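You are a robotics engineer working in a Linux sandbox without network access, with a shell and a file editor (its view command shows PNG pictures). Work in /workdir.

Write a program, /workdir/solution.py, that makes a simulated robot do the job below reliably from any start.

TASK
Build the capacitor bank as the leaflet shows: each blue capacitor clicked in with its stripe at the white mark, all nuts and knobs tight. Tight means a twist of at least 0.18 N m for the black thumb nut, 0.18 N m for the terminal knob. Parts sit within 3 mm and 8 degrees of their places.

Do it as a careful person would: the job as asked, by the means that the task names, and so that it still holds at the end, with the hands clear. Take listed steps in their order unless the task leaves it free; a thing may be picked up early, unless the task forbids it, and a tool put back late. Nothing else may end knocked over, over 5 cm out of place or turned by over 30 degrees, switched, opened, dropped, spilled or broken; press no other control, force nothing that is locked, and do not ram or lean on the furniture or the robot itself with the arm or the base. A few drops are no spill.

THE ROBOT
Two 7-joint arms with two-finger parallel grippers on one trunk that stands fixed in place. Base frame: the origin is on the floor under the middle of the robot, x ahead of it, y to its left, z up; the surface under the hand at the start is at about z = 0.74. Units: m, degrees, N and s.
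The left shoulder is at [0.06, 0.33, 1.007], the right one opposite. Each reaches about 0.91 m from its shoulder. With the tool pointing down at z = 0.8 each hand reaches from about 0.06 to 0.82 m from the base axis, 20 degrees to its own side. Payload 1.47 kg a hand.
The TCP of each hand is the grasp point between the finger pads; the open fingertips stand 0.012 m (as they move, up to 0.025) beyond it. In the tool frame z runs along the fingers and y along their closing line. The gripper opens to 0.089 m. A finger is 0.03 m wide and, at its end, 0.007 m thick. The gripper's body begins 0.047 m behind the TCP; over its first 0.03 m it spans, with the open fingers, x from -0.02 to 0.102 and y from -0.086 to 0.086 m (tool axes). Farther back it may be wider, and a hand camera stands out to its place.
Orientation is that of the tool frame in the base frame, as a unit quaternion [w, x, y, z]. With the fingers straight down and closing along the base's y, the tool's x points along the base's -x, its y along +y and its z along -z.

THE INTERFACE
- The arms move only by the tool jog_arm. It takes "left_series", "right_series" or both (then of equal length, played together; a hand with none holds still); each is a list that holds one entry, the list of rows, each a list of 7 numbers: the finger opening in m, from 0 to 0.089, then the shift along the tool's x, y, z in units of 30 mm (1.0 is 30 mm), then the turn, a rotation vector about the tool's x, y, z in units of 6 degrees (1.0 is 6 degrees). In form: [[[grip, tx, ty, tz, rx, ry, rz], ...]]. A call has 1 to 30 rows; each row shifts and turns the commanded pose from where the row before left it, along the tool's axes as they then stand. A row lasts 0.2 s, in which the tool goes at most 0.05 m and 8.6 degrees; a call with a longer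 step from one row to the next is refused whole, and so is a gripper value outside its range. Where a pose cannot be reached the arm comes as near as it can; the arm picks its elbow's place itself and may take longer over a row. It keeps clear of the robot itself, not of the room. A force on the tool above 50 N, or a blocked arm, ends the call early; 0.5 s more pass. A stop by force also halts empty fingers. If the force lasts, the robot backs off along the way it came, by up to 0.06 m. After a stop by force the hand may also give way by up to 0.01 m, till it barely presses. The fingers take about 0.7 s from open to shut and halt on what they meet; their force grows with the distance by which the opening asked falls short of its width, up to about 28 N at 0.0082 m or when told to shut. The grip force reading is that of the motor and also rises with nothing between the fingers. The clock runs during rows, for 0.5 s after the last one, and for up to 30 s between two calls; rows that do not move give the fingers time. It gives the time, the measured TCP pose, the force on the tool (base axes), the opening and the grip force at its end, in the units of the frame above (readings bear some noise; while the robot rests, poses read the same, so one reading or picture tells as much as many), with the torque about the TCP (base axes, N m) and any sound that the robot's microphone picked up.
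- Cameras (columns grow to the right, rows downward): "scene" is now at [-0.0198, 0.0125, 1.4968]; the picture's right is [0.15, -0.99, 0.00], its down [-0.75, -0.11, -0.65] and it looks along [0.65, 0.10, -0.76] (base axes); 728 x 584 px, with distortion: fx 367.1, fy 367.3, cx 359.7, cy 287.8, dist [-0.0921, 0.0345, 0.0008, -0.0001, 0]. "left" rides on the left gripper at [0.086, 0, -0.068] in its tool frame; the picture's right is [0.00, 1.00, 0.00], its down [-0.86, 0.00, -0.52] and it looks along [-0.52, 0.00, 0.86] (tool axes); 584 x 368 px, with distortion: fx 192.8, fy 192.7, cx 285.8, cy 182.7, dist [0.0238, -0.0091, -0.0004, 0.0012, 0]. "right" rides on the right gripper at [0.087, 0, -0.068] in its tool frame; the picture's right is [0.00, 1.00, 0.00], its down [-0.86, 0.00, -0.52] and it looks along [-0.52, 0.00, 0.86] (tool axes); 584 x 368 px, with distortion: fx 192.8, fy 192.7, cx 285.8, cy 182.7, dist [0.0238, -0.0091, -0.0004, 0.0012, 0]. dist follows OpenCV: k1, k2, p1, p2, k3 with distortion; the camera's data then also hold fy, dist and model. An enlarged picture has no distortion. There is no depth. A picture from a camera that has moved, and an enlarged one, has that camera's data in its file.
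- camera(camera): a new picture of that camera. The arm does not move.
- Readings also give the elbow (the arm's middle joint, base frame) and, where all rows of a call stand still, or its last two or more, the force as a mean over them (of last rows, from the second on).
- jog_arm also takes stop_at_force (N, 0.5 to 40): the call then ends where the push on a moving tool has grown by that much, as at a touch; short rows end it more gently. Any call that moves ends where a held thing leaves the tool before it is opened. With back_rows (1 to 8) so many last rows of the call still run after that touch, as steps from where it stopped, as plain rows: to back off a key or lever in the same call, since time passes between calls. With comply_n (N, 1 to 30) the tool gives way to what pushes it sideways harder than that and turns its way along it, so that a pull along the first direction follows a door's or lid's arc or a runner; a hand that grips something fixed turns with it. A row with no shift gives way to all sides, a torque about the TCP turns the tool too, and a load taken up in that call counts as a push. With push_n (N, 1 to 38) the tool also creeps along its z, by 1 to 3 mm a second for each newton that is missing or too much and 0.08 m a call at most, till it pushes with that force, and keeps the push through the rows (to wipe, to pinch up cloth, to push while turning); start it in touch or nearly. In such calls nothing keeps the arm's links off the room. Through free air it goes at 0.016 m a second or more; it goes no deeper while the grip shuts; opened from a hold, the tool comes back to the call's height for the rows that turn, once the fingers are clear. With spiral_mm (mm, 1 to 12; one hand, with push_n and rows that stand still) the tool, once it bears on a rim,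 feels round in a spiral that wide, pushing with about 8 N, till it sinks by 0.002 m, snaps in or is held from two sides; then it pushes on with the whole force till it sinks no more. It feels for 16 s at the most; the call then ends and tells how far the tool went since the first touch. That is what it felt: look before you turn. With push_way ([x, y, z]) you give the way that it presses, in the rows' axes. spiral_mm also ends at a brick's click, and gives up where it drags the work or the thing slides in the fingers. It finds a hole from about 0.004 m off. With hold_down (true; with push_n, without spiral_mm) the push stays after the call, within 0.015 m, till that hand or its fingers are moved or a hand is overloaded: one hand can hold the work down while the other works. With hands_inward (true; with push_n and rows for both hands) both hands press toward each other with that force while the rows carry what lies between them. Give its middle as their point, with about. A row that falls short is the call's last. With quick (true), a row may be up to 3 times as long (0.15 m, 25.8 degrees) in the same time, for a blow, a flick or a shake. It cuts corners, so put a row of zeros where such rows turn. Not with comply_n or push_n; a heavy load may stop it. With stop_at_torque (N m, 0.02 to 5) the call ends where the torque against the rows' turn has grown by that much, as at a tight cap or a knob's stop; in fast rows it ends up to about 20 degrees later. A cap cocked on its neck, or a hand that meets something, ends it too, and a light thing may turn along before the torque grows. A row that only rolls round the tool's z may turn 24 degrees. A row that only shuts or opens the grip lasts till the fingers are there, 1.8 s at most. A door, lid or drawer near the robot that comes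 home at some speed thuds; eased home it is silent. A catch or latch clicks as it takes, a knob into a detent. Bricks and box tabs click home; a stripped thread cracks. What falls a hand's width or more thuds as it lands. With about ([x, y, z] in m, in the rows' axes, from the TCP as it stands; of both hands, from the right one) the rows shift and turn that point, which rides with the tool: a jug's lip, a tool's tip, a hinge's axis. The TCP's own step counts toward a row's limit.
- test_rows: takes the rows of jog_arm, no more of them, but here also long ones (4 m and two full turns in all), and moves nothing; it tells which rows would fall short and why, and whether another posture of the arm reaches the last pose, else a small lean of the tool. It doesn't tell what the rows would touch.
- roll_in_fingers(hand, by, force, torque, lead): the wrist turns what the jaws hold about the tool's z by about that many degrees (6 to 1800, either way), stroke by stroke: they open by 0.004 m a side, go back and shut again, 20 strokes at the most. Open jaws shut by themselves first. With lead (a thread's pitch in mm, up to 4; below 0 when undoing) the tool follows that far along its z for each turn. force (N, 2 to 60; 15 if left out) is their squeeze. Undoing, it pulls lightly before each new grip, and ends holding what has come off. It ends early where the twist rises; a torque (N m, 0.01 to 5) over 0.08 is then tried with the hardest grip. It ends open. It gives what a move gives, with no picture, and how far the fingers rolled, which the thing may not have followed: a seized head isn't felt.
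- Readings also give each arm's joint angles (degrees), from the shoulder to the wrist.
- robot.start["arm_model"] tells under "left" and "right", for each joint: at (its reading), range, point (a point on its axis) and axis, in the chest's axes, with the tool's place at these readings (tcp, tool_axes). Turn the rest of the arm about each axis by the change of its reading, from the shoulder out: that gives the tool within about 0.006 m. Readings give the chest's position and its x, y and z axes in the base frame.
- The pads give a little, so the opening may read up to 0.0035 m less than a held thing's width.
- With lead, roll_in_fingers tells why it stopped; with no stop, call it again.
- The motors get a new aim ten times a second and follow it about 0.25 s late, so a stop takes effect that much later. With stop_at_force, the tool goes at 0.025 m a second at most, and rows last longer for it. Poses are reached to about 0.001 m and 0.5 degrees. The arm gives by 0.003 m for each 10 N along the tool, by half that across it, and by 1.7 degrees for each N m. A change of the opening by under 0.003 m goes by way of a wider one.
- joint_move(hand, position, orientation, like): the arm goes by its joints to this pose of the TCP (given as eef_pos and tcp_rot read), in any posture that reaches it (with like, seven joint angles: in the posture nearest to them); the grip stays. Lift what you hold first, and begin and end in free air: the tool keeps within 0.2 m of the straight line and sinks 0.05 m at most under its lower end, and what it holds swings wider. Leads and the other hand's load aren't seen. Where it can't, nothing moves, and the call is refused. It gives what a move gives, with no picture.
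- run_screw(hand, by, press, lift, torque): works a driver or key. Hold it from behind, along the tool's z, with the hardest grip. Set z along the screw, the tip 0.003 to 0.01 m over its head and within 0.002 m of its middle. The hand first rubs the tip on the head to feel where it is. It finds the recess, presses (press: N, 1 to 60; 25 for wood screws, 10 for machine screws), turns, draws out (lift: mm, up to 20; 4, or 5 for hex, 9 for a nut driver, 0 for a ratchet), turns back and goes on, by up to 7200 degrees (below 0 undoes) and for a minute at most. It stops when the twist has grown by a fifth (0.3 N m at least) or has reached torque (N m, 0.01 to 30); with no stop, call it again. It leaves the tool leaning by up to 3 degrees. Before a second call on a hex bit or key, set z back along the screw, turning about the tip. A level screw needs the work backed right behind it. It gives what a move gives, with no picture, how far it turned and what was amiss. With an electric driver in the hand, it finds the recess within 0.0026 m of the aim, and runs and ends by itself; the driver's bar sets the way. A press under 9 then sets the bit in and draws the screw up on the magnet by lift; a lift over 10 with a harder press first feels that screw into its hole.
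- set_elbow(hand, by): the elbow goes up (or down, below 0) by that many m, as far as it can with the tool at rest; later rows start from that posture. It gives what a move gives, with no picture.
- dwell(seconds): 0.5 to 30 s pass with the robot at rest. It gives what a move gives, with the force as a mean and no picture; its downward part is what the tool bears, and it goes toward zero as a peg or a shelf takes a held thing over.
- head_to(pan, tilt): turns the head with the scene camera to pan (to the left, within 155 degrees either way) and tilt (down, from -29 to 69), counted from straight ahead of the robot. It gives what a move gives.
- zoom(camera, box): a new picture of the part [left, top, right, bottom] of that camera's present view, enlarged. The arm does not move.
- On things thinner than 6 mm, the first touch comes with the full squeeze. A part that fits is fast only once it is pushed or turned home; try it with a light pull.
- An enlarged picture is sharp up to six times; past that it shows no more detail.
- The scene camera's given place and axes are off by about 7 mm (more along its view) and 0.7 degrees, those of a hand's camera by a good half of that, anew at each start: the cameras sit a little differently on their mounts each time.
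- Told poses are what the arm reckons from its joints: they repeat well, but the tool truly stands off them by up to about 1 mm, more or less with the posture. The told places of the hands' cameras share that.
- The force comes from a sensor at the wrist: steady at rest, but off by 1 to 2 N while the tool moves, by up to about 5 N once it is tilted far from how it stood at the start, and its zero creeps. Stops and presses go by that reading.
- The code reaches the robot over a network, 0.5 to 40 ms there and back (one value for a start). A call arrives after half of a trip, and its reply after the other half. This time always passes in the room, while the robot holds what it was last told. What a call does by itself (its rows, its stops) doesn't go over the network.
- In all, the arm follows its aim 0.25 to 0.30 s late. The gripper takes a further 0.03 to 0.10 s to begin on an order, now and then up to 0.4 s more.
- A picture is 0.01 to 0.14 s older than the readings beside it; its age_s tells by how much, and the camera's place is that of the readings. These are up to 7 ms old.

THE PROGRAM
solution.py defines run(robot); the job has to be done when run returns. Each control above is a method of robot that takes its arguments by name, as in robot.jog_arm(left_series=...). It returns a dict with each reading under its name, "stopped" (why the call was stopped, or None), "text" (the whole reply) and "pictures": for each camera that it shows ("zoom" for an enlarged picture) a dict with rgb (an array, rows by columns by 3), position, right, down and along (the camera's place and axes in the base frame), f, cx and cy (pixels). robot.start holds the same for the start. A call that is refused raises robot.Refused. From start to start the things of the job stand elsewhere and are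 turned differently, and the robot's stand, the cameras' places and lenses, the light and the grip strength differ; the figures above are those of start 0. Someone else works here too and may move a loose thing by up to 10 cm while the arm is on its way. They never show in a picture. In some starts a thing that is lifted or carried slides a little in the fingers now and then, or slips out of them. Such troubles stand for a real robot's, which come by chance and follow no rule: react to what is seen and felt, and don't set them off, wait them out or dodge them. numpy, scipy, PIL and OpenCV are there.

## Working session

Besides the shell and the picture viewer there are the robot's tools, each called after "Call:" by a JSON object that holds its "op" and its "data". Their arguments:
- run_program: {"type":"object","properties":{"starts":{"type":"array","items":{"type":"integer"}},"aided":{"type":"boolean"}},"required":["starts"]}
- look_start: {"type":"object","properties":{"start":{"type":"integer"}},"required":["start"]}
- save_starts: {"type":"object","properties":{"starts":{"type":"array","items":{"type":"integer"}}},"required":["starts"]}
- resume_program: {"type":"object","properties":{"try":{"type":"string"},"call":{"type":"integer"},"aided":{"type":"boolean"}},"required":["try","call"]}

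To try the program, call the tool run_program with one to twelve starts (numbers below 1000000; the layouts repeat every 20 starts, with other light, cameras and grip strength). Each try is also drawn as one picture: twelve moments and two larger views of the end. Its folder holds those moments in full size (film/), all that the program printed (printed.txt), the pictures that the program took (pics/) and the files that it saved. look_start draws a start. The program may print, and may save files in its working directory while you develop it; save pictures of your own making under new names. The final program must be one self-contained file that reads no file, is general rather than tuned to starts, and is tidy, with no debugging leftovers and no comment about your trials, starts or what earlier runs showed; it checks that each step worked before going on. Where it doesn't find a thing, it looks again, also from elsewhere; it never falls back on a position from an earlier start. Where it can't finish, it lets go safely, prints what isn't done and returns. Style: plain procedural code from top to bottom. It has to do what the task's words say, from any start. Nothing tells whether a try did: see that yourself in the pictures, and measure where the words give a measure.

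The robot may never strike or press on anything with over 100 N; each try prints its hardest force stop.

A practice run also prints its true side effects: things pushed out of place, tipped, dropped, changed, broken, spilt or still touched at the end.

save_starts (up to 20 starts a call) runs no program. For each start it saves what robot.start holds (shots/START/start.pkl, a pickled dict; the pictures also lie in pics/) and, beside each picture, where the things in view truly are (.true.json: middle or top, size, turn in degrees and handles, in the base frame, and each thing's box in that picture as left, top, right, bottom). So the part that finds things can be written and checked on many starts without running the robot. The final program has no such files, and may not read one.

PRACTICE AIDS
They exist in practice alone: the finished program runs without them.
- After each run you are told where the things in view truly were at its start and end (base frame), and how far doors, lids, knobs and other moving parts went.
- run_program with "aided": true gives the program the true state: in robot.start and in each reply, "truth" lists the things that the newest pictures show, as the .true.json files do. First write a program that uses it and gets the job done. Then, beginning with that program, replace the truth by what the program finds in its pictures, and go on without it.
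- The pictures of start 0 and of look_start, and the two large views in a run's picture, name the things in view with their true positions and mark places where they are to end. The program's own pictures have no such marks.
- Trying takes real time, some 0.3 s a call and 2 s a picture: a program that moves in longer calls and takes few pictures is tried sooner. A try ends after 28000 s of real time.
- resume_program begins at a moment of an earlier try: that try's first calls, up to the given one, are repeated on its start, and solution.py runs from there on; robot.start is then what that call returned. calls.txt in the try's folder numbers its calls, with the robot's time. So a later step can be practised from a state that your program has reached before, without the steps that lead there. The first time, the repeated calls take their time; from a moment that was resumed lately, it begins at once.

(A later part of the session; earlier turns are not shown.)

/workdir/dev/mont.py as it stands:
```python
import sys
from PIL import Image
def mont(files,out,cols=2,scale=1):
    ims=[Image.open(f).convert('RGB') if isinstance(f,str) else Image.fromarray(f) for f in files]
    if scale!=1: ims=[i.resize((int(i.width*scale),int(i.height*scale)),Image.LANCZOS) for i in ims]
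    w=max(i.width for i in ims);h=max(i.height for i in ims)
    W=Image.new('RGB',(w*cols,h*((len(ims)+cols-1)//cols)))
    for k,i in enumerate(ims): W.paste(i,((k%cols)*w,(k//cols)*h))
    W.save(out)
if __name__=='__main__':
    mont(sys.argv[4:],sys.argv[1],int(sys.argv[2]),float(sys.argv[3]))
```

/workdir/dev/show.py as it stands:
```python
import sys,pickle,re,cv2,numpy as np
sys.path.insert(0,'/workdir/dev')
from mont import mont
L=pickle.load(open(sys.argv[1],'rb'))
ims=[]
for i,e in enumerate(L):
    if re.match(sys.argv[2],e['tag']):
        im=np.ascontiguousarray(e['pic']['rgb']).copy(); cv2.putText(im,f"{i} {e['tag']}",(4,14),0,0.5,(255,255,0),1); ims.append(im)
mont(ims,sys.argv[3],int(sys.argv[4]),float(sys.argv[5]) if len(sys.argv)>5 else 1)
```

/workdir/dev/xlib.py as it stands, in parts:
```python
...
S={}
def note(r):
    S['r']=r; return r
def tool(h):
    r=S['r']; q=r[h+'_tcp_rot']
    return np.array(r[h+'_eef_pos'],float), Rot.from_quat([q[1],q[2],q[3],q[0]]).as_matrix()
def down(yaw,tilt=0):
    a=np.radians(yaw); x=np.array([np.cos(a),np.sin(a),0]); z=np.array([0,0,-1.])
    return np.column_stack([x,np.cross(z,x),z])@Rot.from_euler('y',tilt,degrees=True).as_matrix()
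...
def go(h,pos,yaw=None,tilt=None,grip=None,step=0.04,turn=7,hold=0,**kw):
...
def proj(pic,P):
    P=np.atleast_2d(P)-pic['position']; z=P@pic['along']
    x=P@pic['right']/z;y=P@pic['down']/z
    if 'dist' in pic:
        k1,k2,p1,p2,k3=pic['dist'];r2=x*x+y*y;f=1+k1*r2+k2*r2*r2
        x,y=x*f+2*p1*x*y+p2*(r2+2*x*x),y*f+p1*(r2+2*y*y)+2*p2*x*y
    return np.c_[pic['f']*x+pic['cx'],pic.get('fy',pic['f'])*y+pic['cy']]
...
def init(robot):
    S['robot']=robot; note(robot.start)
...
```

Call:
{"op": "run_program", "data": {"starts": [10], "aided": true}}

```text
start 10: the program ran to its end; ended at 63 s after 56 calls; force stops 0; side effects: none; picture: runs/005_start10/film.png
truly, at the start (base frame, m): link board middle [0.521, 0.07, 0.781], turned -87.0 degrees; hold-down strap middle [0.337, 0.063, 0.745], turned -91.0 degrees; sleeved bus bar middle [0.685, 0.464, 0.757], turned -19.0 degrees; sleeved bus bar middle [0.612, -0.229, 0.757], turned 78.0 degrees; snubber capacitor middle [0.393, -0.274, 0.757], turned 151.0 degrees; link capacitor middle [0.618, 0.242, 0.765], turned -81.0 degrees; link capacitor middle [0.728, 0.277, 0.765], turned 158.0 degrees; link capacitor middle [0.633, 0.381, 0.765], turned 82.0 degrees; link capacitor middle [0.371, 0.26, 0.765], turned -166.0 degrees; link capacitor middle [0.556, 0.288, 0.765], turned -26.0 degrees; link capacitor middle [0.414, 0.428, 0.765], turned -106.0 degrees; black thumb nut middle [0.419, -0.107, 0.748], turned -123.0 degrees; terminal knob middle [0.553, -0.273, 0.751], turned 35.0 degrees; black thumb nut middle [0.559, -0.147, 0.748], turned 61.0 degrees; terminal knob middle [0.445, -0.413, 0.751], turned -2.0 degrees
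truly, at the end (base frame, m): link board middle [0.521, -0.031, 0.781], turned -90.0 degrees; hold-down strap middle [0.337, 0.063, 0.745], turned -91.0 degrees; sleeved bus bar middle [0.685, 0.464, 0.757], turned -19.0 degrees; sleeved bus bar middle [0.612, -0.229, 0.757], turned 78.0 degrees; snubber capacitor middle [0.393, -0.274, 0.757], turned 151.0 degrees; link capacitor middle [0.618, 0.242, 0.765], turned -81.0 degrees; link capacitor middle [0.728, 0.277, 0.765], turned 158.0 degrees; link capacitor middle [0.633, 0.381, 0.765], turned 82.0 degrees; link capacitor middle [0.371, 0.26, 0.765], turned -166.0 degrees; link capacitor middle [0.556, 0.288, 0.765], turned -26.0 degrees; link capacitor middle [0.414, 0.428, 0.765], turned -106.0 degrees; black thumb nut middle [0.413, -0.112, 0.748], turned -135.0 degrees; terminal knob middle [0.553, -0.273, 0.751], turned 35.0 degrees; black thumb nut middle [0.559, -0.16, 0.748], turned 65.0 degrees; terminal knob middle [0.445, -0.413, 0.751], turned -2.0 degrees; leaflet middle [0.814, -0.016, 0.873], turned -107.0 degrees
] stop=None
again t=38.4 p=[0.4796 0.3498 0.8609] ang=[-0.   -0.11] z=[-0.002  0.002 -1.   ] F=[0.0, 0.1, 0.0] T=[-0.01, -0.01, 0.01] w=0.0256 gf=0.1 q=[15.6, -0.4, -18.3, 136.3, -0.3, 44.1, -2.5] stop=None
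again t=39.1 p=[0.4804 0.3503 0.8597] ang=[-0.    0.46] z=[ 0.008 -0.006 -1.   ] F=[0.2, 0.4, 0.1] T=[-0.05, 0.01, 0.01] w=0.0256 gf=0.0 q=[15.5, -0.4, -18.4, 136.7, 0.5, 43.2, -3.3] stop=None
again t=39.8 p=[0.4795 0.3501 0.8597] ang=[-0.   -0.11] z=[-0.002  0.002 -1.   ] F=[0.0, 0.1, 0.2] T=[0.0, 0.0, 0.01] w=0.0256 gf=0.0 q=[15.6, -0.2, -18.3, 136.4, -0.2, 43.9, -2.6] stop=None
touch t=43.3 p=[0.4795 0.3498 0.7647] ang=[-0.   -0.11] z=[-0.002  0.002 -1.   ] F=[0.2, 0.4, 0.6] T=[-0.02, -0.02, 0.01] w=0.0256 gf=0.0 q=[14.0, 13.7, -15.9, 139.3, 7.9, 27.7, -8.4] stop=stopped in row 10 (left hand): the force on the tool changed by as much as was asked; the commanded pose now lies on the row's line, as far along as the tool got time_s: 43.3
left_eef_pos: [0.4795, 0.3498, 0.7647]
left_tcp_rot: [-0.001, 1.0, 0.0, -0.001]
left_force: [0.2, 0.4, 0.6]
left_torque: [-0.02, -0.02, 0.01]
left_gripper_width: 0.0256
left_gripper_force
t=44.8 p=[0.4794 0.3497 0.7647] ang=[-0.   -0.11] z=[-0.002  0.002 -1.   ] F=[0.0, 0.2, 0.6] T=[-0.01, -0.02, 0.01] w=0.0256 gf=0.1 q=[14.0, 13.7, -15.9, 139.3, 7.8, 27.7, -8.4] stop=None
push t=52.6 p=[0.5149 0.1991 0.7687] ang=[-90.    -0.08] z=[ 0.0014  0.0014 -1.    ] F=[-0.6, 5.4, 2.4] T=[0.04, -0.02, 0.03] w=0.0 gf=22.2 q=[24.3, 20.2, -8.0, 127.9, 4.9, 32.1, -77.3] stop=None
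push t=54.5 p=[0.5153 0.1739 0.7695] ang=[-90.16  -0.16] z=[ 0.0028  0.0028 -1.    ] F=[-0.6, 5.3, 1.8] T=[0.04, -0.01, 0.02] w=0.0 gf=22.6 q=[26.3, 21.2, -7.2, 126.0, 4.3, 33.0, -74.1] stop=None
push t=56.0 p=[0.5165 0.1541 0.7688] ang=[-89.92   0.24] z=[-0.0071 -0.0042 -1.    ] F=[-0.8, 4.5, 2.5] T=[0.02, 0.01, 0.02] w=0.0 gf=22.1 q=[27.3, 22.5, -6.3, 123.9, 4.8, 34.1, -72.4] stop=None
push t=57.6 p=[0.5184 0.1355 0.768 ] ang=[-89.68   0.08] z=[ 0.0014 -0.0014 -1.    ] F=[0.7, 4.7, 0.9] T=[0.04, 0.01, 0.04] w=0.0 gf=22.8 q=[28.9, 23.7, -5.8, 122.3, 4.2, 34.1, -69.7] stop=None
push t=59.3 p=[0.518  0.1154 0.77  ] ang=[-90.16  -0.24] z=[ 0.0014  0.0042 -1.    ] F=[-0.3, 5.6, 2.3] T=[0.04, 0.0, 0.02] w=0.0 gf=23.0 q=[30.6, 24.6, -5.4, 120.3, 3.4, 35.4, -67.3] stop=None
push t=61.0 p=[0.5202 0.0957 0.77  ] ang=[-90.     0.24] z=[ 0.0042 -0.0042 -1.    ] F=[0.1, 6.6, 4.2] T=[0.04, 0.02, 0.01] w=0.0 gf=21.9 q=[31.5, 26.0, -4.7, 118.0, 3.7, 35.9, -65.6] stop=None
```

```bash
cd /workdir; cut -c1-125 runs/005_start10/printed.txt | head -28; python3 dev/show.py runs/005_start10/log.pkl '(grip|fing0.026)' pics/m.png 3 0.8; python3 - <<'E'
import pickle,numpy as np
for e in pickle.load(open('/workdir/runs/005_start10/log.pkl','rb')): print(e['tag'],e['pic']['f'],e['pic']['rgb'].shape,e['pic']['cx'],e['pic']['cy'],e['w'])
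E
```

```text
t=14.3 p=[0.4947 0.0579 1.2398] ang=[-8.6 -0.1] z=[-0.0023 -0.0038 -1.    ] F=[0.0, 0.1, 0.1] T=[0.0, -0.01, 0.0] w=0.0888 gf
t=15.5 p=[0.4947 0.0579 1.2398] ang=[-8.6 -0.1] z=[-0.0023 -0.0038 -1.    ] F=[-0.1, 0.2, 0.0] T=[-0.02, -0.01, 0.01] w=0.045
t=16.6 p=[0.4947 0.0578 1.2398] ang=[-8.6 -0.1] z=[-0.0023 -0.0038 -1.    ] F=[0.0, 0.1, 0.0] T=[-0.01, 0.0, 0.0] w=0.026 gf=
arrive t=24.4 p=[0.4789 0.3504 0.8596] ang=[ 0.23 -0.11] z=[-0.002  0.002 -1.   ] F=[0.0, 0.1, 0.5] T=[-0.02, -0.01, 0.01] w=
zero t=25.1 p=[0.4791 0.35   0.8598] ang=[ 0.23 -0.11] z=[-0.002  0.002 -1.   ] F=[0.1, 0.2, 0.2] T=[-0.03, 0.01, 0.01] w=0.0
zero t=25.8 p=[0.4792 0.35   0.8598] ang=[ 0.23 -0.11] z=[-0.002  0.002 -1.   ] F=[0.1, 0.3, 0.1] T=[-0.04, 0.01, 0.01] w=0.0
zero t=26.6 p=[0.4792 0.35   0.8598] ang=[ 0.23 -0.11] z=[-0.002  0.002 -1.   ] F=[0.1, 0.1, 0.2] T=[-0.01, 0.02, 0.01] w=0.0
x+0.3mm t=27.3 p=[0.4792 0.35   0.8598] ang=[ 0.23 -0.11] z=[-0.002  0.002 -1.   ] F=[0.0, 0.2, 0.1] T=[-0.03, 0.0, 0.01] w=0
x+0.3mm t=28.0 p=[0.4792 0.35   0.8598] ang=[ 0.23 -0.11] z=[-0.002  0.002 -1.   ] F=[0.1, 0.3, 0.2] T=[-0.04, 0.01, 0.01] w=
x+0.3mm t=28.8 p=[0.4801 0.35   0.8599] ang=[ 0.23 -0.11] z=[-0.002  0.002 -1.   ] F=[0.1, 0.2, 0.1] T=[-0.04, 0.01, 0.01] w=
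x+0.3mm t=29.5 p=[0.48   0.35   0.8599] ang=[ 0.23 -0.11] z=[-0.002  0.002 -1.   ] F=[-0.1, 0.1, 0.0] T=[-0.02, -0.01, 0.0] w
x+0.3mm t=30.2 p=[0.48   0.35   0.8599] ang=[ 0.23 -0.11] z=[-0.002  0.002 -1.   ] F=[0.0, 0.1, 0.1] T=[-0.02, -0.01, 0.0] w=
x+0.3mm t=31.0 p=[0.4814 0.35   0.8599] ang=[ 0.23 -0.11] z=[-0.002  0.002 -1.   ] F=[0.0, 0.0, 0.1] T=[-0.01, -0.01, 0.01] w
x-0.6mm t=31.7 p=[0.4802 0.35   0.86  ] ang=[ 0.23 -0.11] z=[-0.002  0.002 -1.   ] F=[0.2, 0.2, 0.2] T=[-0.03, 0.02, 0.01] w=
x-0.6mm t=32.5 p=[0.4803 0.35   0.86  ] ang=[ 0.23 -0.11] z=[-0.002  0.002 -1.   ] F=[0.2, 0.1, 0.2] T=[-0.02, 0.02, 0.01] w=
x-0.6mm t=33.2 p=[0.4793 0.3501 0.86  ] ang=[ 0.23 -0.11] z=[-0.002  0.002 -1.   ] F=[0.2, 0.0, 0.2] T=[0.0, 0.04, 0.01] w=0.
x-0.6mm t=33.9 p=[0.4784 0.3501 0.8599] ang=[ 0.23 -0.11] z=[-0.002  0.002 -1.   ] F=[0.3, 0.0, 0.1] T=[0.0, 0.04, 0.01] w=0.
rz .18 t=34.7 p=[0.4783 0.3501 0.8598] ang=[ 0.23 -0.11] z=[-0.002  0.002 -1.   ] F=[0.2, 0.1, 0.0] T=[-0.02, 0.03, 0.01] w=0
rz .18 t=35.4 p=[0.4783 0.3501 0.8598] ang=[-0.34 -0.11] z=[-0.002  0.002 -1.   ] F=[0.1, 0.2, 0.2] T=[-0.02, 0.02, 0.0] w=0.
rz .18 t=36.1 p=[0.4783 0.3501 0.8598] ang=[-0.34 -0.11] z=[-0.002  0.002 -1.   ] F=[0.2, 0.2, 0.2] T=[-0.03, 0.03, 0.01] w=0
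rz .18 t=36.9 p=[0.4783 0.3501 0.8598] ang=[-0.8  -0.12] z=[-0.002  0.002 -1.   ] F=[0.1, 0.2, 0.2] T=[-0.03, 0.01, 0.01] w=0
again t=37.6 p=[0.4805 0.3501 0.8597] ang=[-0.   -0.11] z=[-0.002  0.002 -1.   ] F=[0.0, 0.4, 0.0] T=[-0.06, -0.01, 0.01] w=0
again t=38.4 p=[0.4796 0.3498 0.8609] ang=[-0.   -0.11] z=[-0.002  0.002 -1.   ] F=[0.0, 0.1, 0.0] T=[-0.01, -0.01, 0.01] w=0
again t=39.1 p=[0.4804 0.3503 0.8597] ang=[-0.    0.46] z=[ 0.008 -0.006 -1.   ] F=[0.2, 0.4, 0.1] T=[-0.05, 0.01, 0.01] w=0.
again t=39.8 p=[0.4795 0.3501 0.8597] ang=[-0.   -0.11] z=[-0.002  0.002 -1.   ] F=[0.0, 0.1, 0.2] T=[0.0, 0.0, 0.01] w=0.025
touch t=43.3 p=[0.4795 0.3498 0.7647] ang=[-0.   -0.11] z=[-0.002  0.002 -1.   ] F=[0.2, 0.4, 0.6] T=[-0.02, -0.02, 0.01] w=0
left_eef_pos: [0.4795, 0.3498, 0.7647]
left_tcp_rot: [-0.001, 1.0, 0.0, -0.001]
grip0.089 1565.9 (581, 728, 3) 411.4 134.0 0.0888
fing0.089 188.1 (372, 584, 3) 286.6 184.1 0.0888
grip0.045 1565.9 (581, 728, 3) 411.4 134.0 0.0452
fing0.045 188.1 (372, 584, 3) 286.6 184.1 0.0452
grip0.026 1565.9 (581, 728, 3) 411.4 134.0 0.026
fing0.026 188.1 (372, 584, 3) 286.6 184.1 0.026
gripside 1164.9 (581, 728, 3) 440.3 172.8 0.0888
```

View /workdir/pics/m.png

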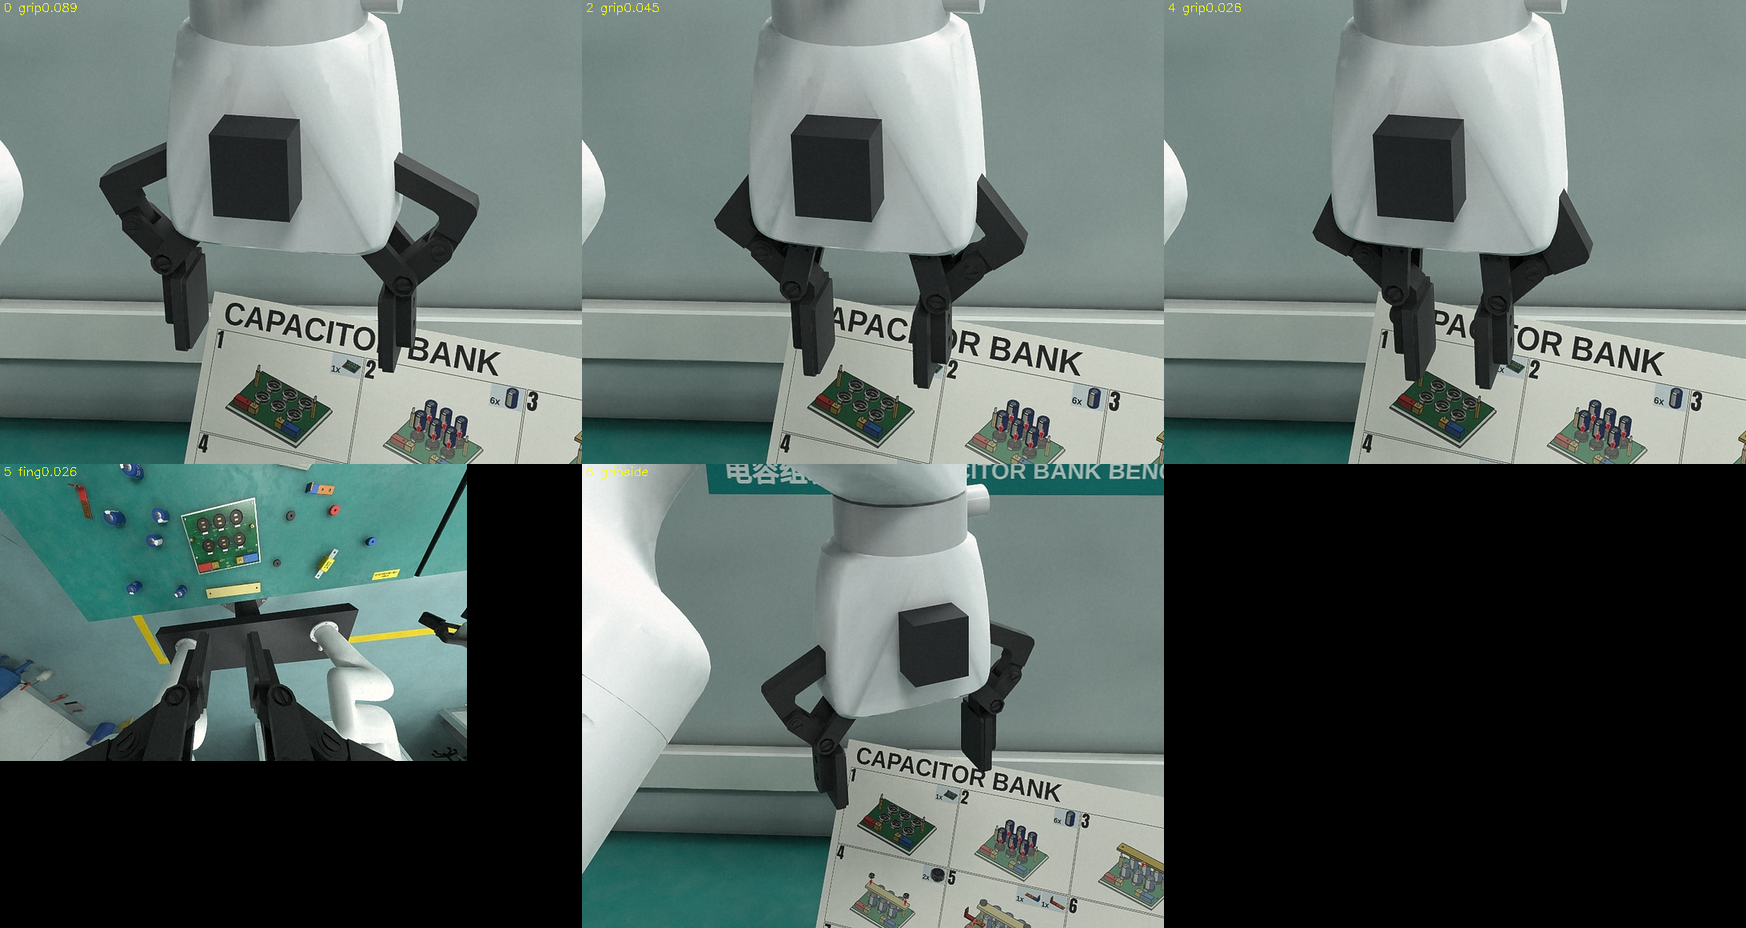

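```bash
cd /workdir; cat > dev/e4.py <<'E'
C={}
def rows_to(h,pos,R1,n,g=0.05):
    p,R=C[h]; rv=Rot.from_matrix(R.T@R1).as_rotvec(); rows=[];pp,RR=p,R
    for k in range(1,n+1):
        pk=p+(np.array(pos)-p)*k/n; Rk=R@Rot.from_rotvec(rv*k/n).as_matrix()
        rows.append([g,*(RR.T@(pk-pp)/0.03),*(np.degrees(Rot.from_matrix(RR.T@Rk).as_rotvec())/6)]); pp,RR=pk,Rk
    C[h]=(np.array(pos,float),R1)
    return [[float(v) for v in r] for r in rows]
def mv(h,pos,R1,n,tag,hold=0,**kw):
    rows=rows_to(h,pos,R1,n)+[[0.05,0,0,0,0,0,0]]*hold
    r=note(S['robot'].jog_arm(**{h+'_series':[rows]},**kw)); err(h,tag); return r
def err(h,tag):
    p,R=tool(h); print(f"{tag:10s}",np.round((p-C[h][0])*1000,1),np.round(np.degrees(Rot.from_matrix(R@C[h][1].T).as_rotvec()),2),S['r']['stopped'] or '')
def run(robot):
    init(robot); h='left'
    go(h,[0.45,0.3,0.95],-90,0)
    note(robot.joint_move(hand=h,position=[0.45,0.3,0.9],orientation=[0,1,0,0],like=[5,0,0,130,0,50,0])); C[h]=(np.array([0.45,0.3,0.9]),down(0)); err(h,'joint'); print(S['r']['text'][:150])
    rng=np.random.default_rng(0)
    P=np.array([0.55,0.1,0.88])
    for k in range(4):
        mv(h,P+rng.normal(size=3)*[.03,.03,.01],down(rng.uniform(-50,50)),14,'big',hold=1)
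    for k in range(5):
        mv(h,C[h][0]+rng.normal(size=3)*0.003,C[h][1],1,'3mm 1row',hold=1)
    for k in range(5):
        mv(h,C[h][0]+rng.normal(size=3)*0.003,C[h][1]@Rot.from_euler('z',2*(-1)**k,degrees=True).as_matrix(),1,'+2deg',hold=1)
    for k in range(4):
        mv(h,C[h][0]+[0,0,0.01*(-1)**k],C[h][1],1,'z10 1row',hold=1)
    for k in range(4):
        mv(h,C[h][0]+[0,0,0.01*(-1)**k],C[h][1],5,'z10 5row',hold=1)
    for k in range(10):
        mv(h,C[h][0]+[0,0.0002,0],C[h][1],1,'y.2')
    for k in range(8):
        mv(h,C[h][0],C[h][1]@Rot.from_euler('z',0.12,degrees=True).as_matrix(),1,'r.12')
    mv(h,[0.6,0.3,0.88],down(0),14,'out')
    for x in (0.72,0.74,0.75,0.76,0.77,0.78,0.79):
        mv(h,[x,0.33,0.88],down(0),3,f'reach{x}',hold=1); print(S['r']['left_joint angles'])
    print(S['r']['text'][:400])
E
cat dev/xlib.py dev/e4.py > solution.py
```

```text
(no output)
```

Call:
{"op": "run_program", "data": {"starts": [10]}}

```text
start 10: the program ran to its end; ended at 65 s after 50 calls; force stops 0; side effects: none; picture: runs/006_start10/film.png
truly, at the start (base frame, m): link board middle [0.521, 0.07, 0.781], turned -87.0 degrees; hold-down strap middle [0.337, 0.063, 0.745], turned -91.0 degrees; sleeved bus bar middle [0.685, 0.464, 0.757], turned -19.0 degrees; sleeved bus bar middle [0.612, -0.229, 0.757], turned 78.0 degrees; snubber capacitor middle [0.393, -0.274, 0.757], turned 151.0 degrees; link capacitor middle [0.618, 0.242, 0.765], turned -81.0 degrees; link capacitor middle [0.728, 0.277, 0.765], turned 158.0 degrees; link capacitor middle [0.633, 0.381, 0.765], turned 82.0 degrees; link capacitor middle [0.371, 0.26, 0.765], turned -166.0 degrees; link capacitor middle [0.556, 0.288, 0.765], turned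 -26.0 degrees; link capacitor middle [0.414, 0.428, 0.765], turned -106.0 degrees; black thumb nut middle [0.419, -0.107, 0.748], turned -123.0 degrees; terminal knob middle [0.553, -0.273, 0.751], turned 35.0 degrees; black thumb nut middle [0.559, -0.147, 0.748], turned 61.0 degrees; terminal knob middle [0.445, -0.413, 0.751], turned -2.0 degrees
truly, at the end (base frame, m): link board middle [0.521, 0.07, 0.781], turned -87.0 degrees; hold-down strap middle [0.337, 0.063, 0.745], turned -91.0 degrees; sleeved bus bar middle [0.685, 0.464, 0.757], turned -19.0 degrees; sleeved bus bar middle [0.612, -0.229, 0.757], turned 78.0 degrees; snubber capacitor middle [0.393, -0.274, 0.757], turned 151.0 degrees; link capacitor middle [0.618, 0.242, 0.765], turned -81.0 degrees; link capacitor middle [0.728, 0.277, 0.765], turned 158.0 degrees; link capacitor middle [0.633, 0.381, 0.765], turned 82.0 degrees; link capacitor middle [0.371, 0.26, 0.765], turned -166.0 degrees; link capacitor middle [0.556, 0.288, 0.765], turned -26.0 degrees; link capacitor middle [0.414, 0.428, 0.765], turned -106.0 degrees; black thumb nut middle [0.419, -0.107, 0.748], turned -123.0 degrees; terminal knob middle [0.553, -0.273, 0.751], turned 35.0 degrees; black thumb nut middle [0.559, -0.147, 0.748], turned 61.0 degrees; terminal knob middle [0.445, -0.413, 0.751], turned -2.0 degrees; leaflet middle [0.814, -0.016, 0.873], turned -107.0 degrees
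+2deg      [ 0.1 -0.  -0.3] [ 0.11 -0.03  0.14] 
+2deg      [-0.2  0.2 -0.3] [ 0.11 -0.03  0.02] 
+2deg      [-0.2  0.1  0.4] [ 0.11 -0.03  0.25] 
+2deg      [0.5 0.1 0.1] [0.14 0.08 0.17] 
+2deg      [ 0.  -0.8 -0.1] [0.14 0.08 0.14] 
z10 1row   [ 0.5 -0.1  0.1] [0.14 0.08 0.14] 
z10 1row   [-0.1 -0.5  0.1] [0.14 0.08 0.14] 
z10 1row   [0.3 0.  0.1] [ 0.11 -0.03  0.14] 
z10 1row   [-0.3 -0.5  0.4] [0.14 0.08 0.14] 
z10 5row   [-0.2 -0.3 -0. ] [ 0.11 -0.03  0.14] 
z10 5row   [ 0.4 -0.5  0.5] [0.14 0.08 0.14] 
z10 5row   [ 0.3 -0.5  0.2] [ 0.11 -0.03  0.14] 
z10 5row   [ 0.2 -0.5 -0.2] [0.14 0.08 0.14] 
y.2        [ 0.3 -0.8 -0. ] [0.14 0.08 0.14] 
y.2        [ 0.4  0.2 -0. ] [0.14 0.08 0.14] 
y.2        [0.5 0.  0.2] [0.14 0.08 0.14] 
y.2        [ 0.5 -0.2  0.1] [0.14 0.08 0.14] 
y.2        [ 0.5 -0.4  0.1] [0.14 0.08 0.14] 
y.2        [ 0.5 -0.6  0.1] [0.14 0.08 0.14] 
y.2        [0.3 0.3 0.1] [0.14 0.08 0.14] 
y.2        [0.3 0.  0.2] [0.14 0.08 0.14] 
y.2        [ 0.3 -0.2  0.1] [0.14 0.08 0.14] 
y.2        [ 0.3 -0.4  0.1] [0.14 0.08 0.14] 
r.12       [ 0.3 -0.4  0.1] [0.14 0.08 0.26] 
r.12       [ 0.3 -0.4  0.1] [0.14 0.08 0.38] 
r.12       [ 0.3 -0.4  0.1] [ 0.14  0.08 -0.01] 
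r.12       [ 0.3 -0.4  0.1] [0.14 0.07 0.11] 
r.12       [ 0.3 -0.4  0.1] [0.14 0.07 0.23] 
r.12       [ 0.3 -0.4  0.1] [0.14 0.07 0.35] 
r.12       [ 0.3 -0.4  0.1] [ 0.14  0.07 -0.  ] 
r.12       [ 0.3 -0.4  0.1] [0.14 0.07 0.12] 
out        [0.5 0.  0.2] [-0.11  0.11  0.34] 
reach0.72  [-0.3  0.9 -0.2] [-0.11  0.11  0.23] 
[1.6, 42.9, -2.7, 69.6, 2.1, 67.7, -1.0]
reach0.74  [ 0.5  0.5 -0.1] [-0.11  0.11  0.23] 
[1.4, 49.0, -2.6, 59.2, 2.1, 72.0, -0.8]
reach0.75  [-0.2  0.7  0.2] [0.   0.11 0.23] 
[1.2, 52.2, -2.5, 53.5, 2.1, 74.4, -0.8]
reach0.76  [0.4 0.9 0.2] [0.   0.11 0.23] 
[1.0, 56.6, -2.5, 45.7, 2.2, 77.8, -0.7]
reach0.77  [-0.3  0.6  0.4] [0.   0.11 0.23] 
[0.7, 62.7, -2.4, 34.8, 2.2, 82.6, -0.5]
reach0.78  [-6.8  0.6 -0.1] [0.   0.   0.23] 
[0.5, 67.1, -2.3, 26.9, 2.1, 86.1, -0.4]
reach0.79  [-14.7   0.8  -1.4] [ 0.   -0.46  0.23] 
[0.3, 72.0, -2.5, 18.1, 2.4, 89.5, -0.3]
time_s: 65.3
left_eef_pos: [0.7753, 0.3308, 0.8786]
left_tcp_rot: [0.0, 1.0, 0.002, 0.004]
left_force: [-0.1, 0.4, 0.1]
left_torque: [-0.05, -0.02, 0.02]
left_gripper_width: 0.05
left_gripper_force: 0.0
left_joint angles: [0.3, 72.0, -2.5, 18.1, 2.4, 89.5, -0.3]
left_elbow: [0.355, 0.331, 1.0479]
left hand out of reach, approached as far as the arm can: row 3 (row 3: the arm is stretched; short by
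```

```bash
cd /workdir; cat runs/006*/printed.txt
```

```text
joint      [ 0.1 -0.4 -0.1] [ 0.11  0.11 -0.11] 
time_s: 5.6
left_eef_pos: [0.4501, 0.2996, 0.8999]
left_tcp_rot: [-0.001, 1.0, -0.001, -0.001]
left_force: [-0.1, 0.3, -0.1]
left_torque: [-0.03, -0.0
big        [-0.4  0.1 -1. ] [0.2  0.16 0.34] 
big        [0.5 0.3 0.1] [-0.25  0.07  0.01] 
big        [ 0.7 -0.1 -0.8] [0.15 0.06 0.08] 
big        [0.3 0.3 0.5] [ 0.08 -0.14  0.02] 
3mm 1row   [-0.   0.  -0.1] [ 0.08 -0.14  0.02] 
3mm 1row   [-0.   0.3  0.1] [ 0.08 -0.14  0.02] 
3mm 1row   [ 0.7 -0.1 -0.2] [ 0.08 -0.14  0.02] 
3mm 1row   [ 0.4 -0.3 -0. ] [ 0.08 -0.14 -0.09] 
3mm 1row   [ 0.2  0.  -0.2] [ 0.08 -0.14  0.02] 
+2deg      [ 0.1 -0.  -0.3] [ 0.11 -0.03  0.14] 
+2deg      [-0.2  0.2 -0.3] [ 0.11 -0.03  0.02] 
+2deg      [-0.2  0.1  0.4] [ 0.11 -0.03  0.25] 
+2deg      [0.5 0.1 0.1] [0.14 0.08 0.17] 
+2deg      [ 0.  -0.8 -0.1] [0.14 0.08 0.14] 
z10 1row   [ 0.5 -0.1  0.1] [0.14 0.08 0.14] 
z10 1row   [-0.1 -0.5  0.1] [0.14 0.08 0.14] 
z10 1row   [0.3 0.  0.1] [ 0.11 -0.03  0.14] 
z10 1row   [-0.3 -0.5  0.4] [0.14 0.08 0.14] 
z10 5row   [-0.2 -0.3 -0. ] [ 0.11 -0.03  0.14] 
z10 5row   [ 0.4 -0.5  0.5] [0.14 0.08 0.14] 
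z10 5row   [ 0.3 -0.5  0.2] [ 0.11 -0.03  0.14] 
z10 5row   [ 0.2 -0.5 -0.2] [0.14 0.08 0.14] 
y.2        [ 0.3 -0.8 -0. ] [0.14 0.08 0.14] 
y.2        [ 0.4  0.2 -0. ] [0.14 0.08 0.14] 
y.2        [0.5 0.  0.2] [0.14 0.08 0.14] 
y.2        [ 0.5 -0.2  0.1] [0.14 0.08 0.14] 
y.2        [ 0.5 -0.4  0.1] [0.14 0.08 0.14] 
y.2        [ 0.5 -0.6  0.1] [0.14 0.08 0.14] 
y.2        [0.3 0.3 0.1] [0.14 0.08 0.14] 
y.2        [0.3 0.  0.2] [0.14 0.08 0.14] 
y.2        [ 0.3 -0.2  0.1] [0.14 0.08 0.14] 
y.2        [ 0.3 -0.4  0.1] [0.14 0.08 0.14] 
r.12       [ 0.3 -0.4  0.1] [0.14 0.08 0.26] 
r.12       [ 0.3 -0.4  0.1] [0.14 0.08 0.38] 
r.12       [ 0.3 -0.4  0.1] [ 0.14  0.08 -0.01] 
r.12       [ 0.3 -0.4  0.1] [0.14 0.07 0.11] 
r.12       [ 0.3 -0.4  0.1] [0.14 0.07 0.23] 
r.12       [ 0.3 -0.4  0.1] [0.14 0.07 0.35] 
r.12       [ 0.3 -0.4  0.1] [ 0.14  0.07 -0.  ] 
r.12       [ 0.3 -0.4  0.1] [0.14 0.07 0.12] 
out        [0.5 0.  0.2] [-0.11  0.11  0.34] 
reach0.72  [-0.3  0.9 -0.2] [-0.11  0.11  0.23] 
[1.6, 42.9, -2.7, 69.6, 2.1, 67.7, -1.0]
reach0.74  [ 0.5  0.5 -0.1] [-0.11  0.11  0.23] 
[1.4, 49.0, -2.6, 59.2, 2.1, 72.0, -0.8]
reach0.75  [-0.2  0.7  0.2] [0.   0.11 0.23] 
[1.2, 52.2, -2.5, 53.5, 2.1, 74.4, -0.8]
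reach0.76  [0.4 0.9 0.2] [0.   0.11 0.23] 
[1.0, 56.6, -2.5, 45.7, 2.2, 77.8, -0.7]
reach0.77  [-0.3  0.6  0.4] [0.   0.11 0.23] 
[0.7, 62.7, -2.4, 34.8, 2.2, 82.6, -0.5]
reach0.78  [-6.8  0.6 -0.1] [0.   0.   0.23] 
[0.5, 67.1, -2.3, 26.9, 2.1, 86.1, -0.4]
reach0.79  [-14.7   0.8  -1.4] [ 0.   -0.46  0.23] 
[0.3, 72.0, -2.5, 18.1, 2.4, 89.5, -0.3]
time_s: 65.3
left_eef_pos: [0.7753, 0.3308, 0.8786]
left_tcp_rot: [0.0, 1.0, 0.002, 0.004]
left_force: [-0.1, 0.4, 0.1]
left_torque: [-0.05, -0.02, 0.02]
left_gripper_width: 0.05
left_gripper_force: 0.0
left_joint angles: [0.3, 72.0, -2.5, 18.1, 2.4, 89.5, -0.3]
left_elbow: [0.355, 0.331, 1.0479]
left hand out of reach, approached as far as the arm can: row 3 (row 3: the arm is stretched; short by
```

```bash
cd /workdir; cat > dev/meas.py <<'E'
import sys,pickle,cv2,numpy as np
sys.path.insert(0,'/workdir/dev')
from xlib import *
from mont import mont
from scipy.optimize import least_squares
BLUE,RED,WARM,LIGHT,DARK,NOTMAT=(0,-1,1),(1,-1,0),(1,0,-1),(1,0,0),(0,-1,0),(1,-1,0)
def ring(x,y,z,r,w,when=0,n=32,a0=0,a1=360):
    a=np.radians(a0+(np.arange(n)+.5)*(a1-a0)/n); c,s=np.cos(a),np.sin(a); o=np.ones(n)
    return np.c_[x+r*c,y+r*s,z*o,c,s,0*o,np.outer(o,w),when*o]
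def line(x0,y0,x1,y1,z,w,when=0,n=8):
    t=(np.arange(n)+.5)/n*0.8+0.1; o=np.ones(n); d=np.array([x1-x0,y1-y0]); d=d/np.linalg.norm(d)
    return np.c_[x0+(x1-x0)*t,y0+(y1-y0)*t,z*o,d[1]*o,-d[0]*o,0*o,np.outer(o,w),when*o]
def rect(x0,x1,y0,y1,z,w,when=0,n=8,sides='frbl'):
    E={'f':(x0,y0,x1,y0),'r':(x1,y0,x1,y1),'b':(x1,y1,x0,y1),'l':(x0,y1,x0,y0)}
    return np.vstack([line(*E[s],z,w,when,n) for s in sides])
def pose(x):
    return Rot.from_rotvec(x[3:6]).as_matrix(),x[:3]
def world(E,R,t):
    return E[:,:3]*1e-3@R.T+t, E[:,3:6]@R.T
def measure(pic,E,R,t,W):
    P,O=world(E,R,t); T=np.cross(R[:,2],O)
    u=proj(pic,P); tt=proj(pic,P+1e-4*T)-u; tt/=np.linalg.norm(tt,axis=1)[:,None]; n=np.c_[tt[:,1],-tt[:,0]]
    n*=np.sign(((proj(pic,P+1e-4*O)-u)*n).sum(1))[:,None]
    facing=((pic['position']-P)*O).sum(1)
    n[E[:,9]>0]*=1
    z=(P-pic['position'])@pic['along']; ppm=pic['f']/np.maximum(z,0.01)*1e-3
    h,w=pic['rgb'].shape[:2]
    ok=(facing*E[:,9]>=0)&(u>6).all(1)&(u[:,0]<w-6)&(u[:,1]<h-6)&(z>0.02)
    step=np.maximum(W*ppm/16,0.35); s=np.arange(-20,21)[None]*step[:,None]
    img=pic.setdefault('img',cv2.GaussianBlur(pic['rgb'].astype(np.float32),(0,0),0.7))
    f=0
    for k in(-1.5,0,1.5):
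        m=(u[:,None]+s[...,None]*n[:,None]+k*tt[:,None]).astype(np.float32)
        f=f+(cv2.remap(img,m[...,0],m[...,1],cv2.INTER_LINEAR,borderMode=cv2.BORDER_REPLICATE)*E[:,None,6:9]).sum(2)/3
    g=f[:,:-4]-f[:,4:]; s=s[:,2:-2]
    sc=g*np.exp(-0.5*(s/np.maximum(W*ppm,2)[:,None])**2); k=sc[:,1:-1].argmax(1)+1; i=np.arange(len(E))
    a,b,c=g[i,k-1],g[i,k],g[i,k+1]; ok&=(b>6)&(b>=a)&(b>=c)
    d=s[i,k]+step*np.clip(0.5*(a-c)/np.minimum(a-2*b+c,-1e-6),-.5,.5)
    return ok,u+d[:,None]*n,n,ppm
def fit(model,dims,free,pics,x0,psig,Ws=(2,1.2,0.7,0.5,0.5),pervw=None,show=None,cols=3):
    # pervw: station index per picture -> small free shift of the camera
    ns=0 if pervw is None else max(pervw)+1
    x=np.r_[x0,[dims[k] for k in free],np.zeros(6*ns)]
    def un(x):
        d=dict(dims); d.update(zip(free,x[6:6+len(free)])); return model(d)
    def ps(x,j):
        R,t=pose(x)
        if ns:
            s=x[6+len(free):].reshape(-1,6)[pervw[j]]; return Rot.from_rotvec(s[3:]).as_matrix()@R,t+s[:3]
        return R,t
    for W in Ws:
        E=un(x); M=[measure(p,E,*ps(x,j),W) for j,p in enumerate(pics)]
        def res(y):
            E=un(y); r=[]
            for j,(p,(ok,q,n,ppm)) in enumerate(zip(pics,M)):
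                P,_=world(E[ok],*ps(y,j)); r.append(((proj(p,P)-q[ok])*n[ok]).sum(1)/np.maximum(ppm[ok]*W*0.2,0.35) if ok.any() else [])
            r=np.concatenate(r); r=np.sign(r)*np.sqrt(np.log1p(r*r))
            st=y[6+len(free):].reshape(-1,6)/np.array([3e-4]*3+[1e-3]*3)
            return np.r_[r,(y[:6]-x0)/psig,st.ravel(),[(y[6+i]-dims[k])/5 for i,k in enumerate(free)]]
        x=least_squares(res,x,x_scale=np.r_[[1e-3]*3,[1e-2]*3,np.ones(len(free)),[1e-3]*6*ns],max_nfev=12).x
    print('pose',x[:3],np.degrees(x[3:6])); print({k:round(float(v),2) for k,v in zip(free,x[6:])})
    if ns: print('st',np.round(x[6+len(free):].reshape(-1,6)*([1e3]*3+[57.3]*3),2).tolist())
    if show:
        ims=[];E=un(x)
        for j in show:
            p=pics[j]; im=cv2.resize(p['rgb'],None,fx=1,fy=1).copy(); ok,q,n,ppm=measure(p,E,*ps(x,j),0.5); u=proj(p,world(E,*ps(x,j))[0])
            P,O=world(E,*ps(x,j)); vis=((p['position']-P)*O).sum(1)*E[:,9]>=0
            for a,b,o,v,pp in zip(u,q,ok,vis,ppm):
                if v: cv2.circle(im,(int(a[0]*16),int(a[1]*16)),16,(0,255,0) if o and np.hypot(*(a-b))<max(0.6,0.2*pp) else (255,0,255),-1,cv2.LINE_AA,4)
            ims.append(im)
        mont(ims,'/workdir/pics/m.png',cols)
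    return x
E
cat > dev/m_board.py <<'E'
from meas import *
C,Rb,tb=pickle.load(open('/workdir/dev/cams.pkl','rb'))
tb=tb+[0,0,0.008]
dims=dict(px=52,y0=-4,y1=58,pg=6,pw=4.5,ph=2,pz=14.2,cr=21,cz=24,crb=21,zp=14,mw=8,my0=-26,my1=-21,mz=24,bx0=55,bx1=102,by=-67,bw=11,bz=34,bw2=11,bx2=102,bzb=14,
  sx=43,sy=-67,sz=48.7,sr=2,qx=92,qy=27,qz=82,qr=2,nx=65,nz=36.8,nr=1.5,Px=116,Py0=-94.5,Py1=97.5,Pz=0,Bx=110,By0=-88.5,By1=91.5,gx=32,gw=10,gz=34,scx=103,scy0=-33,scy1=84,scr=2.8,scz=14.5)
def model(d):
    E=[]
    for x in(-d['px'],0,d['px']):
        for y in(d['y0'],d['y1']):
            for s in(-1,1): E.append(rect(x-d['pw'],x+d['pw'],y+s*d['pg']-d['ph'],y+s*d['pg']+d['ph'],d['pz'],LIGHT,0,2))
            E.append(ring(x,y,d['cz'],d['cr'],DARK,-1,24,-60,240)); E.append(ring(x,y,d['zp'],d['crb'],DARK,1,24,-60,240))
            E.append(rect(x-d['mw'],x+d['mw'],y+d['my0'],y+d['my1'],d['mz'],LIGHT,-1,3))
    for s,w in((-1,RED),(1,BLUE)):
        x0,x1=sorted((s*d['bx0'],s*d['bx1'])); E.append(rect(x0,x1,d['by']-d['bw'],d['by']+d['bw'],d['bz'],w,-1,8,'fb'+'lr'[s>0]))
        x0,x1=sorted((s*d['bx0'],s*d['bx2'])); E.append(rect(x0,x1,d['by']-d['bw2'],d['by']+d['bw2'],d['bzb'],w,1,8,'fb'+'lr'[s>0]))
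        x0,x1=sorted((s*d['gx'],s*d['bx0'])); E.append(rect(x0,x1,d['by']-d['gw'],d['by']+d['gw'],d['gz'],WARM,-1,6,'fb'+'rl'[s>0]))
        E.append(ring(s*d['sx'],d['sy'],d['sz'],d['sr'],LIGHT,-1,16)*[1,1,1,1,1,1,0,0,0,1]+[0,0,0,0,0,0,.3,0,.7,0])
        E.append(ring(s*d['qx'],d['qy'],d['qz'],d['qr'],LIGHT,-1,16))
        for y in(d['scy0'],d['scy1']): E.append(ring(s*d['scx'],y,d['scz'],d['scr'],LIGHT,0,10))
    E.append(rect(-d['Px'],d['Px'],d['Py0'],d['Py1'],d['Pz'],LIGHT,1,20))
    E.append(rect(-d['Bx'],d['Bx'],d['By0'],d['By1'],d['zp'],(-1,0,0),1,20))
    return np.vstack(E)
free=[k for k in dims if k not in('px','y0','pz','nx','nz','nr')]
x=fit(model,dims,free,C[:42],np.r_[tb,Rot.from_matrix(Rb).as_rotvec()],np.array([.01,.01,.01,.01,.01,.1]),pervw=[i//7 for i in range(42)],show=[0,21,1,8,15,29,3,12,33])
E
cd dev; time python3 m_board.py
```

```text
pose [0.5193 0.0711 0.748 ] [ -0.0189   0.0711 -87.2359]
{'y1': 57.99, 'pg': 6.0, 'pw': 4.56, 'ph': 2.07, 'cr': 19.29, 'cz': 23.95, 'crb': 20.85, 'zp': 13.99, 'mw': 8.05, 'my0': -26.05, 'my1': -20.99, 'mz': 23.04, 'bx0': 55.04, 'bx1': 103.03, 'by': -67.01, 'bw': 12.05, 'bz': 32.86, 'bw2': 12.1, 'bx2': 102.05, 'bzb': 14.89, 'sx': 43.0, 'sy': -66.99, 'sz': 48.16, 'sr': 1.98, 'qx': 91.99, 'qy': 26.97, 'qz': 82.5, 'qr': 2.0, 'Px': 116.0, 'Py0': -94.5, 'Py1': 97.5, 'Pz': -0.0, 'Bx': 110.0, 'By0': -88.5, 'By1': 91.5, 'gx': 30.97, 'gw': 11.04, 'gz': 32.67, 'scx': 104.03, 'scy0': -33.02, 'scy1': 84.02, 'scr': 2.85, 'scz': 14.84}
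st [[-0.06, -0.02, 0.06, -0.09, 0.16, -0.01], [-0.02, 0.12, 0.15, 0.13, 0.15, -0.0], [0.05, 0.15, -0.09, 0.21, -0.02, -0.02], [0.05, -0.02, -0.16, 0.07, -0.23, 0.02], [-0.0, -0.14, -0.0, -0.13, -0.1, -0.0], [-0.03, -0.12, 0.03, -0.19, 0.04, 0.01]]
real	0m27.801s
user	0m33.428s
sys	0m0.256s
```

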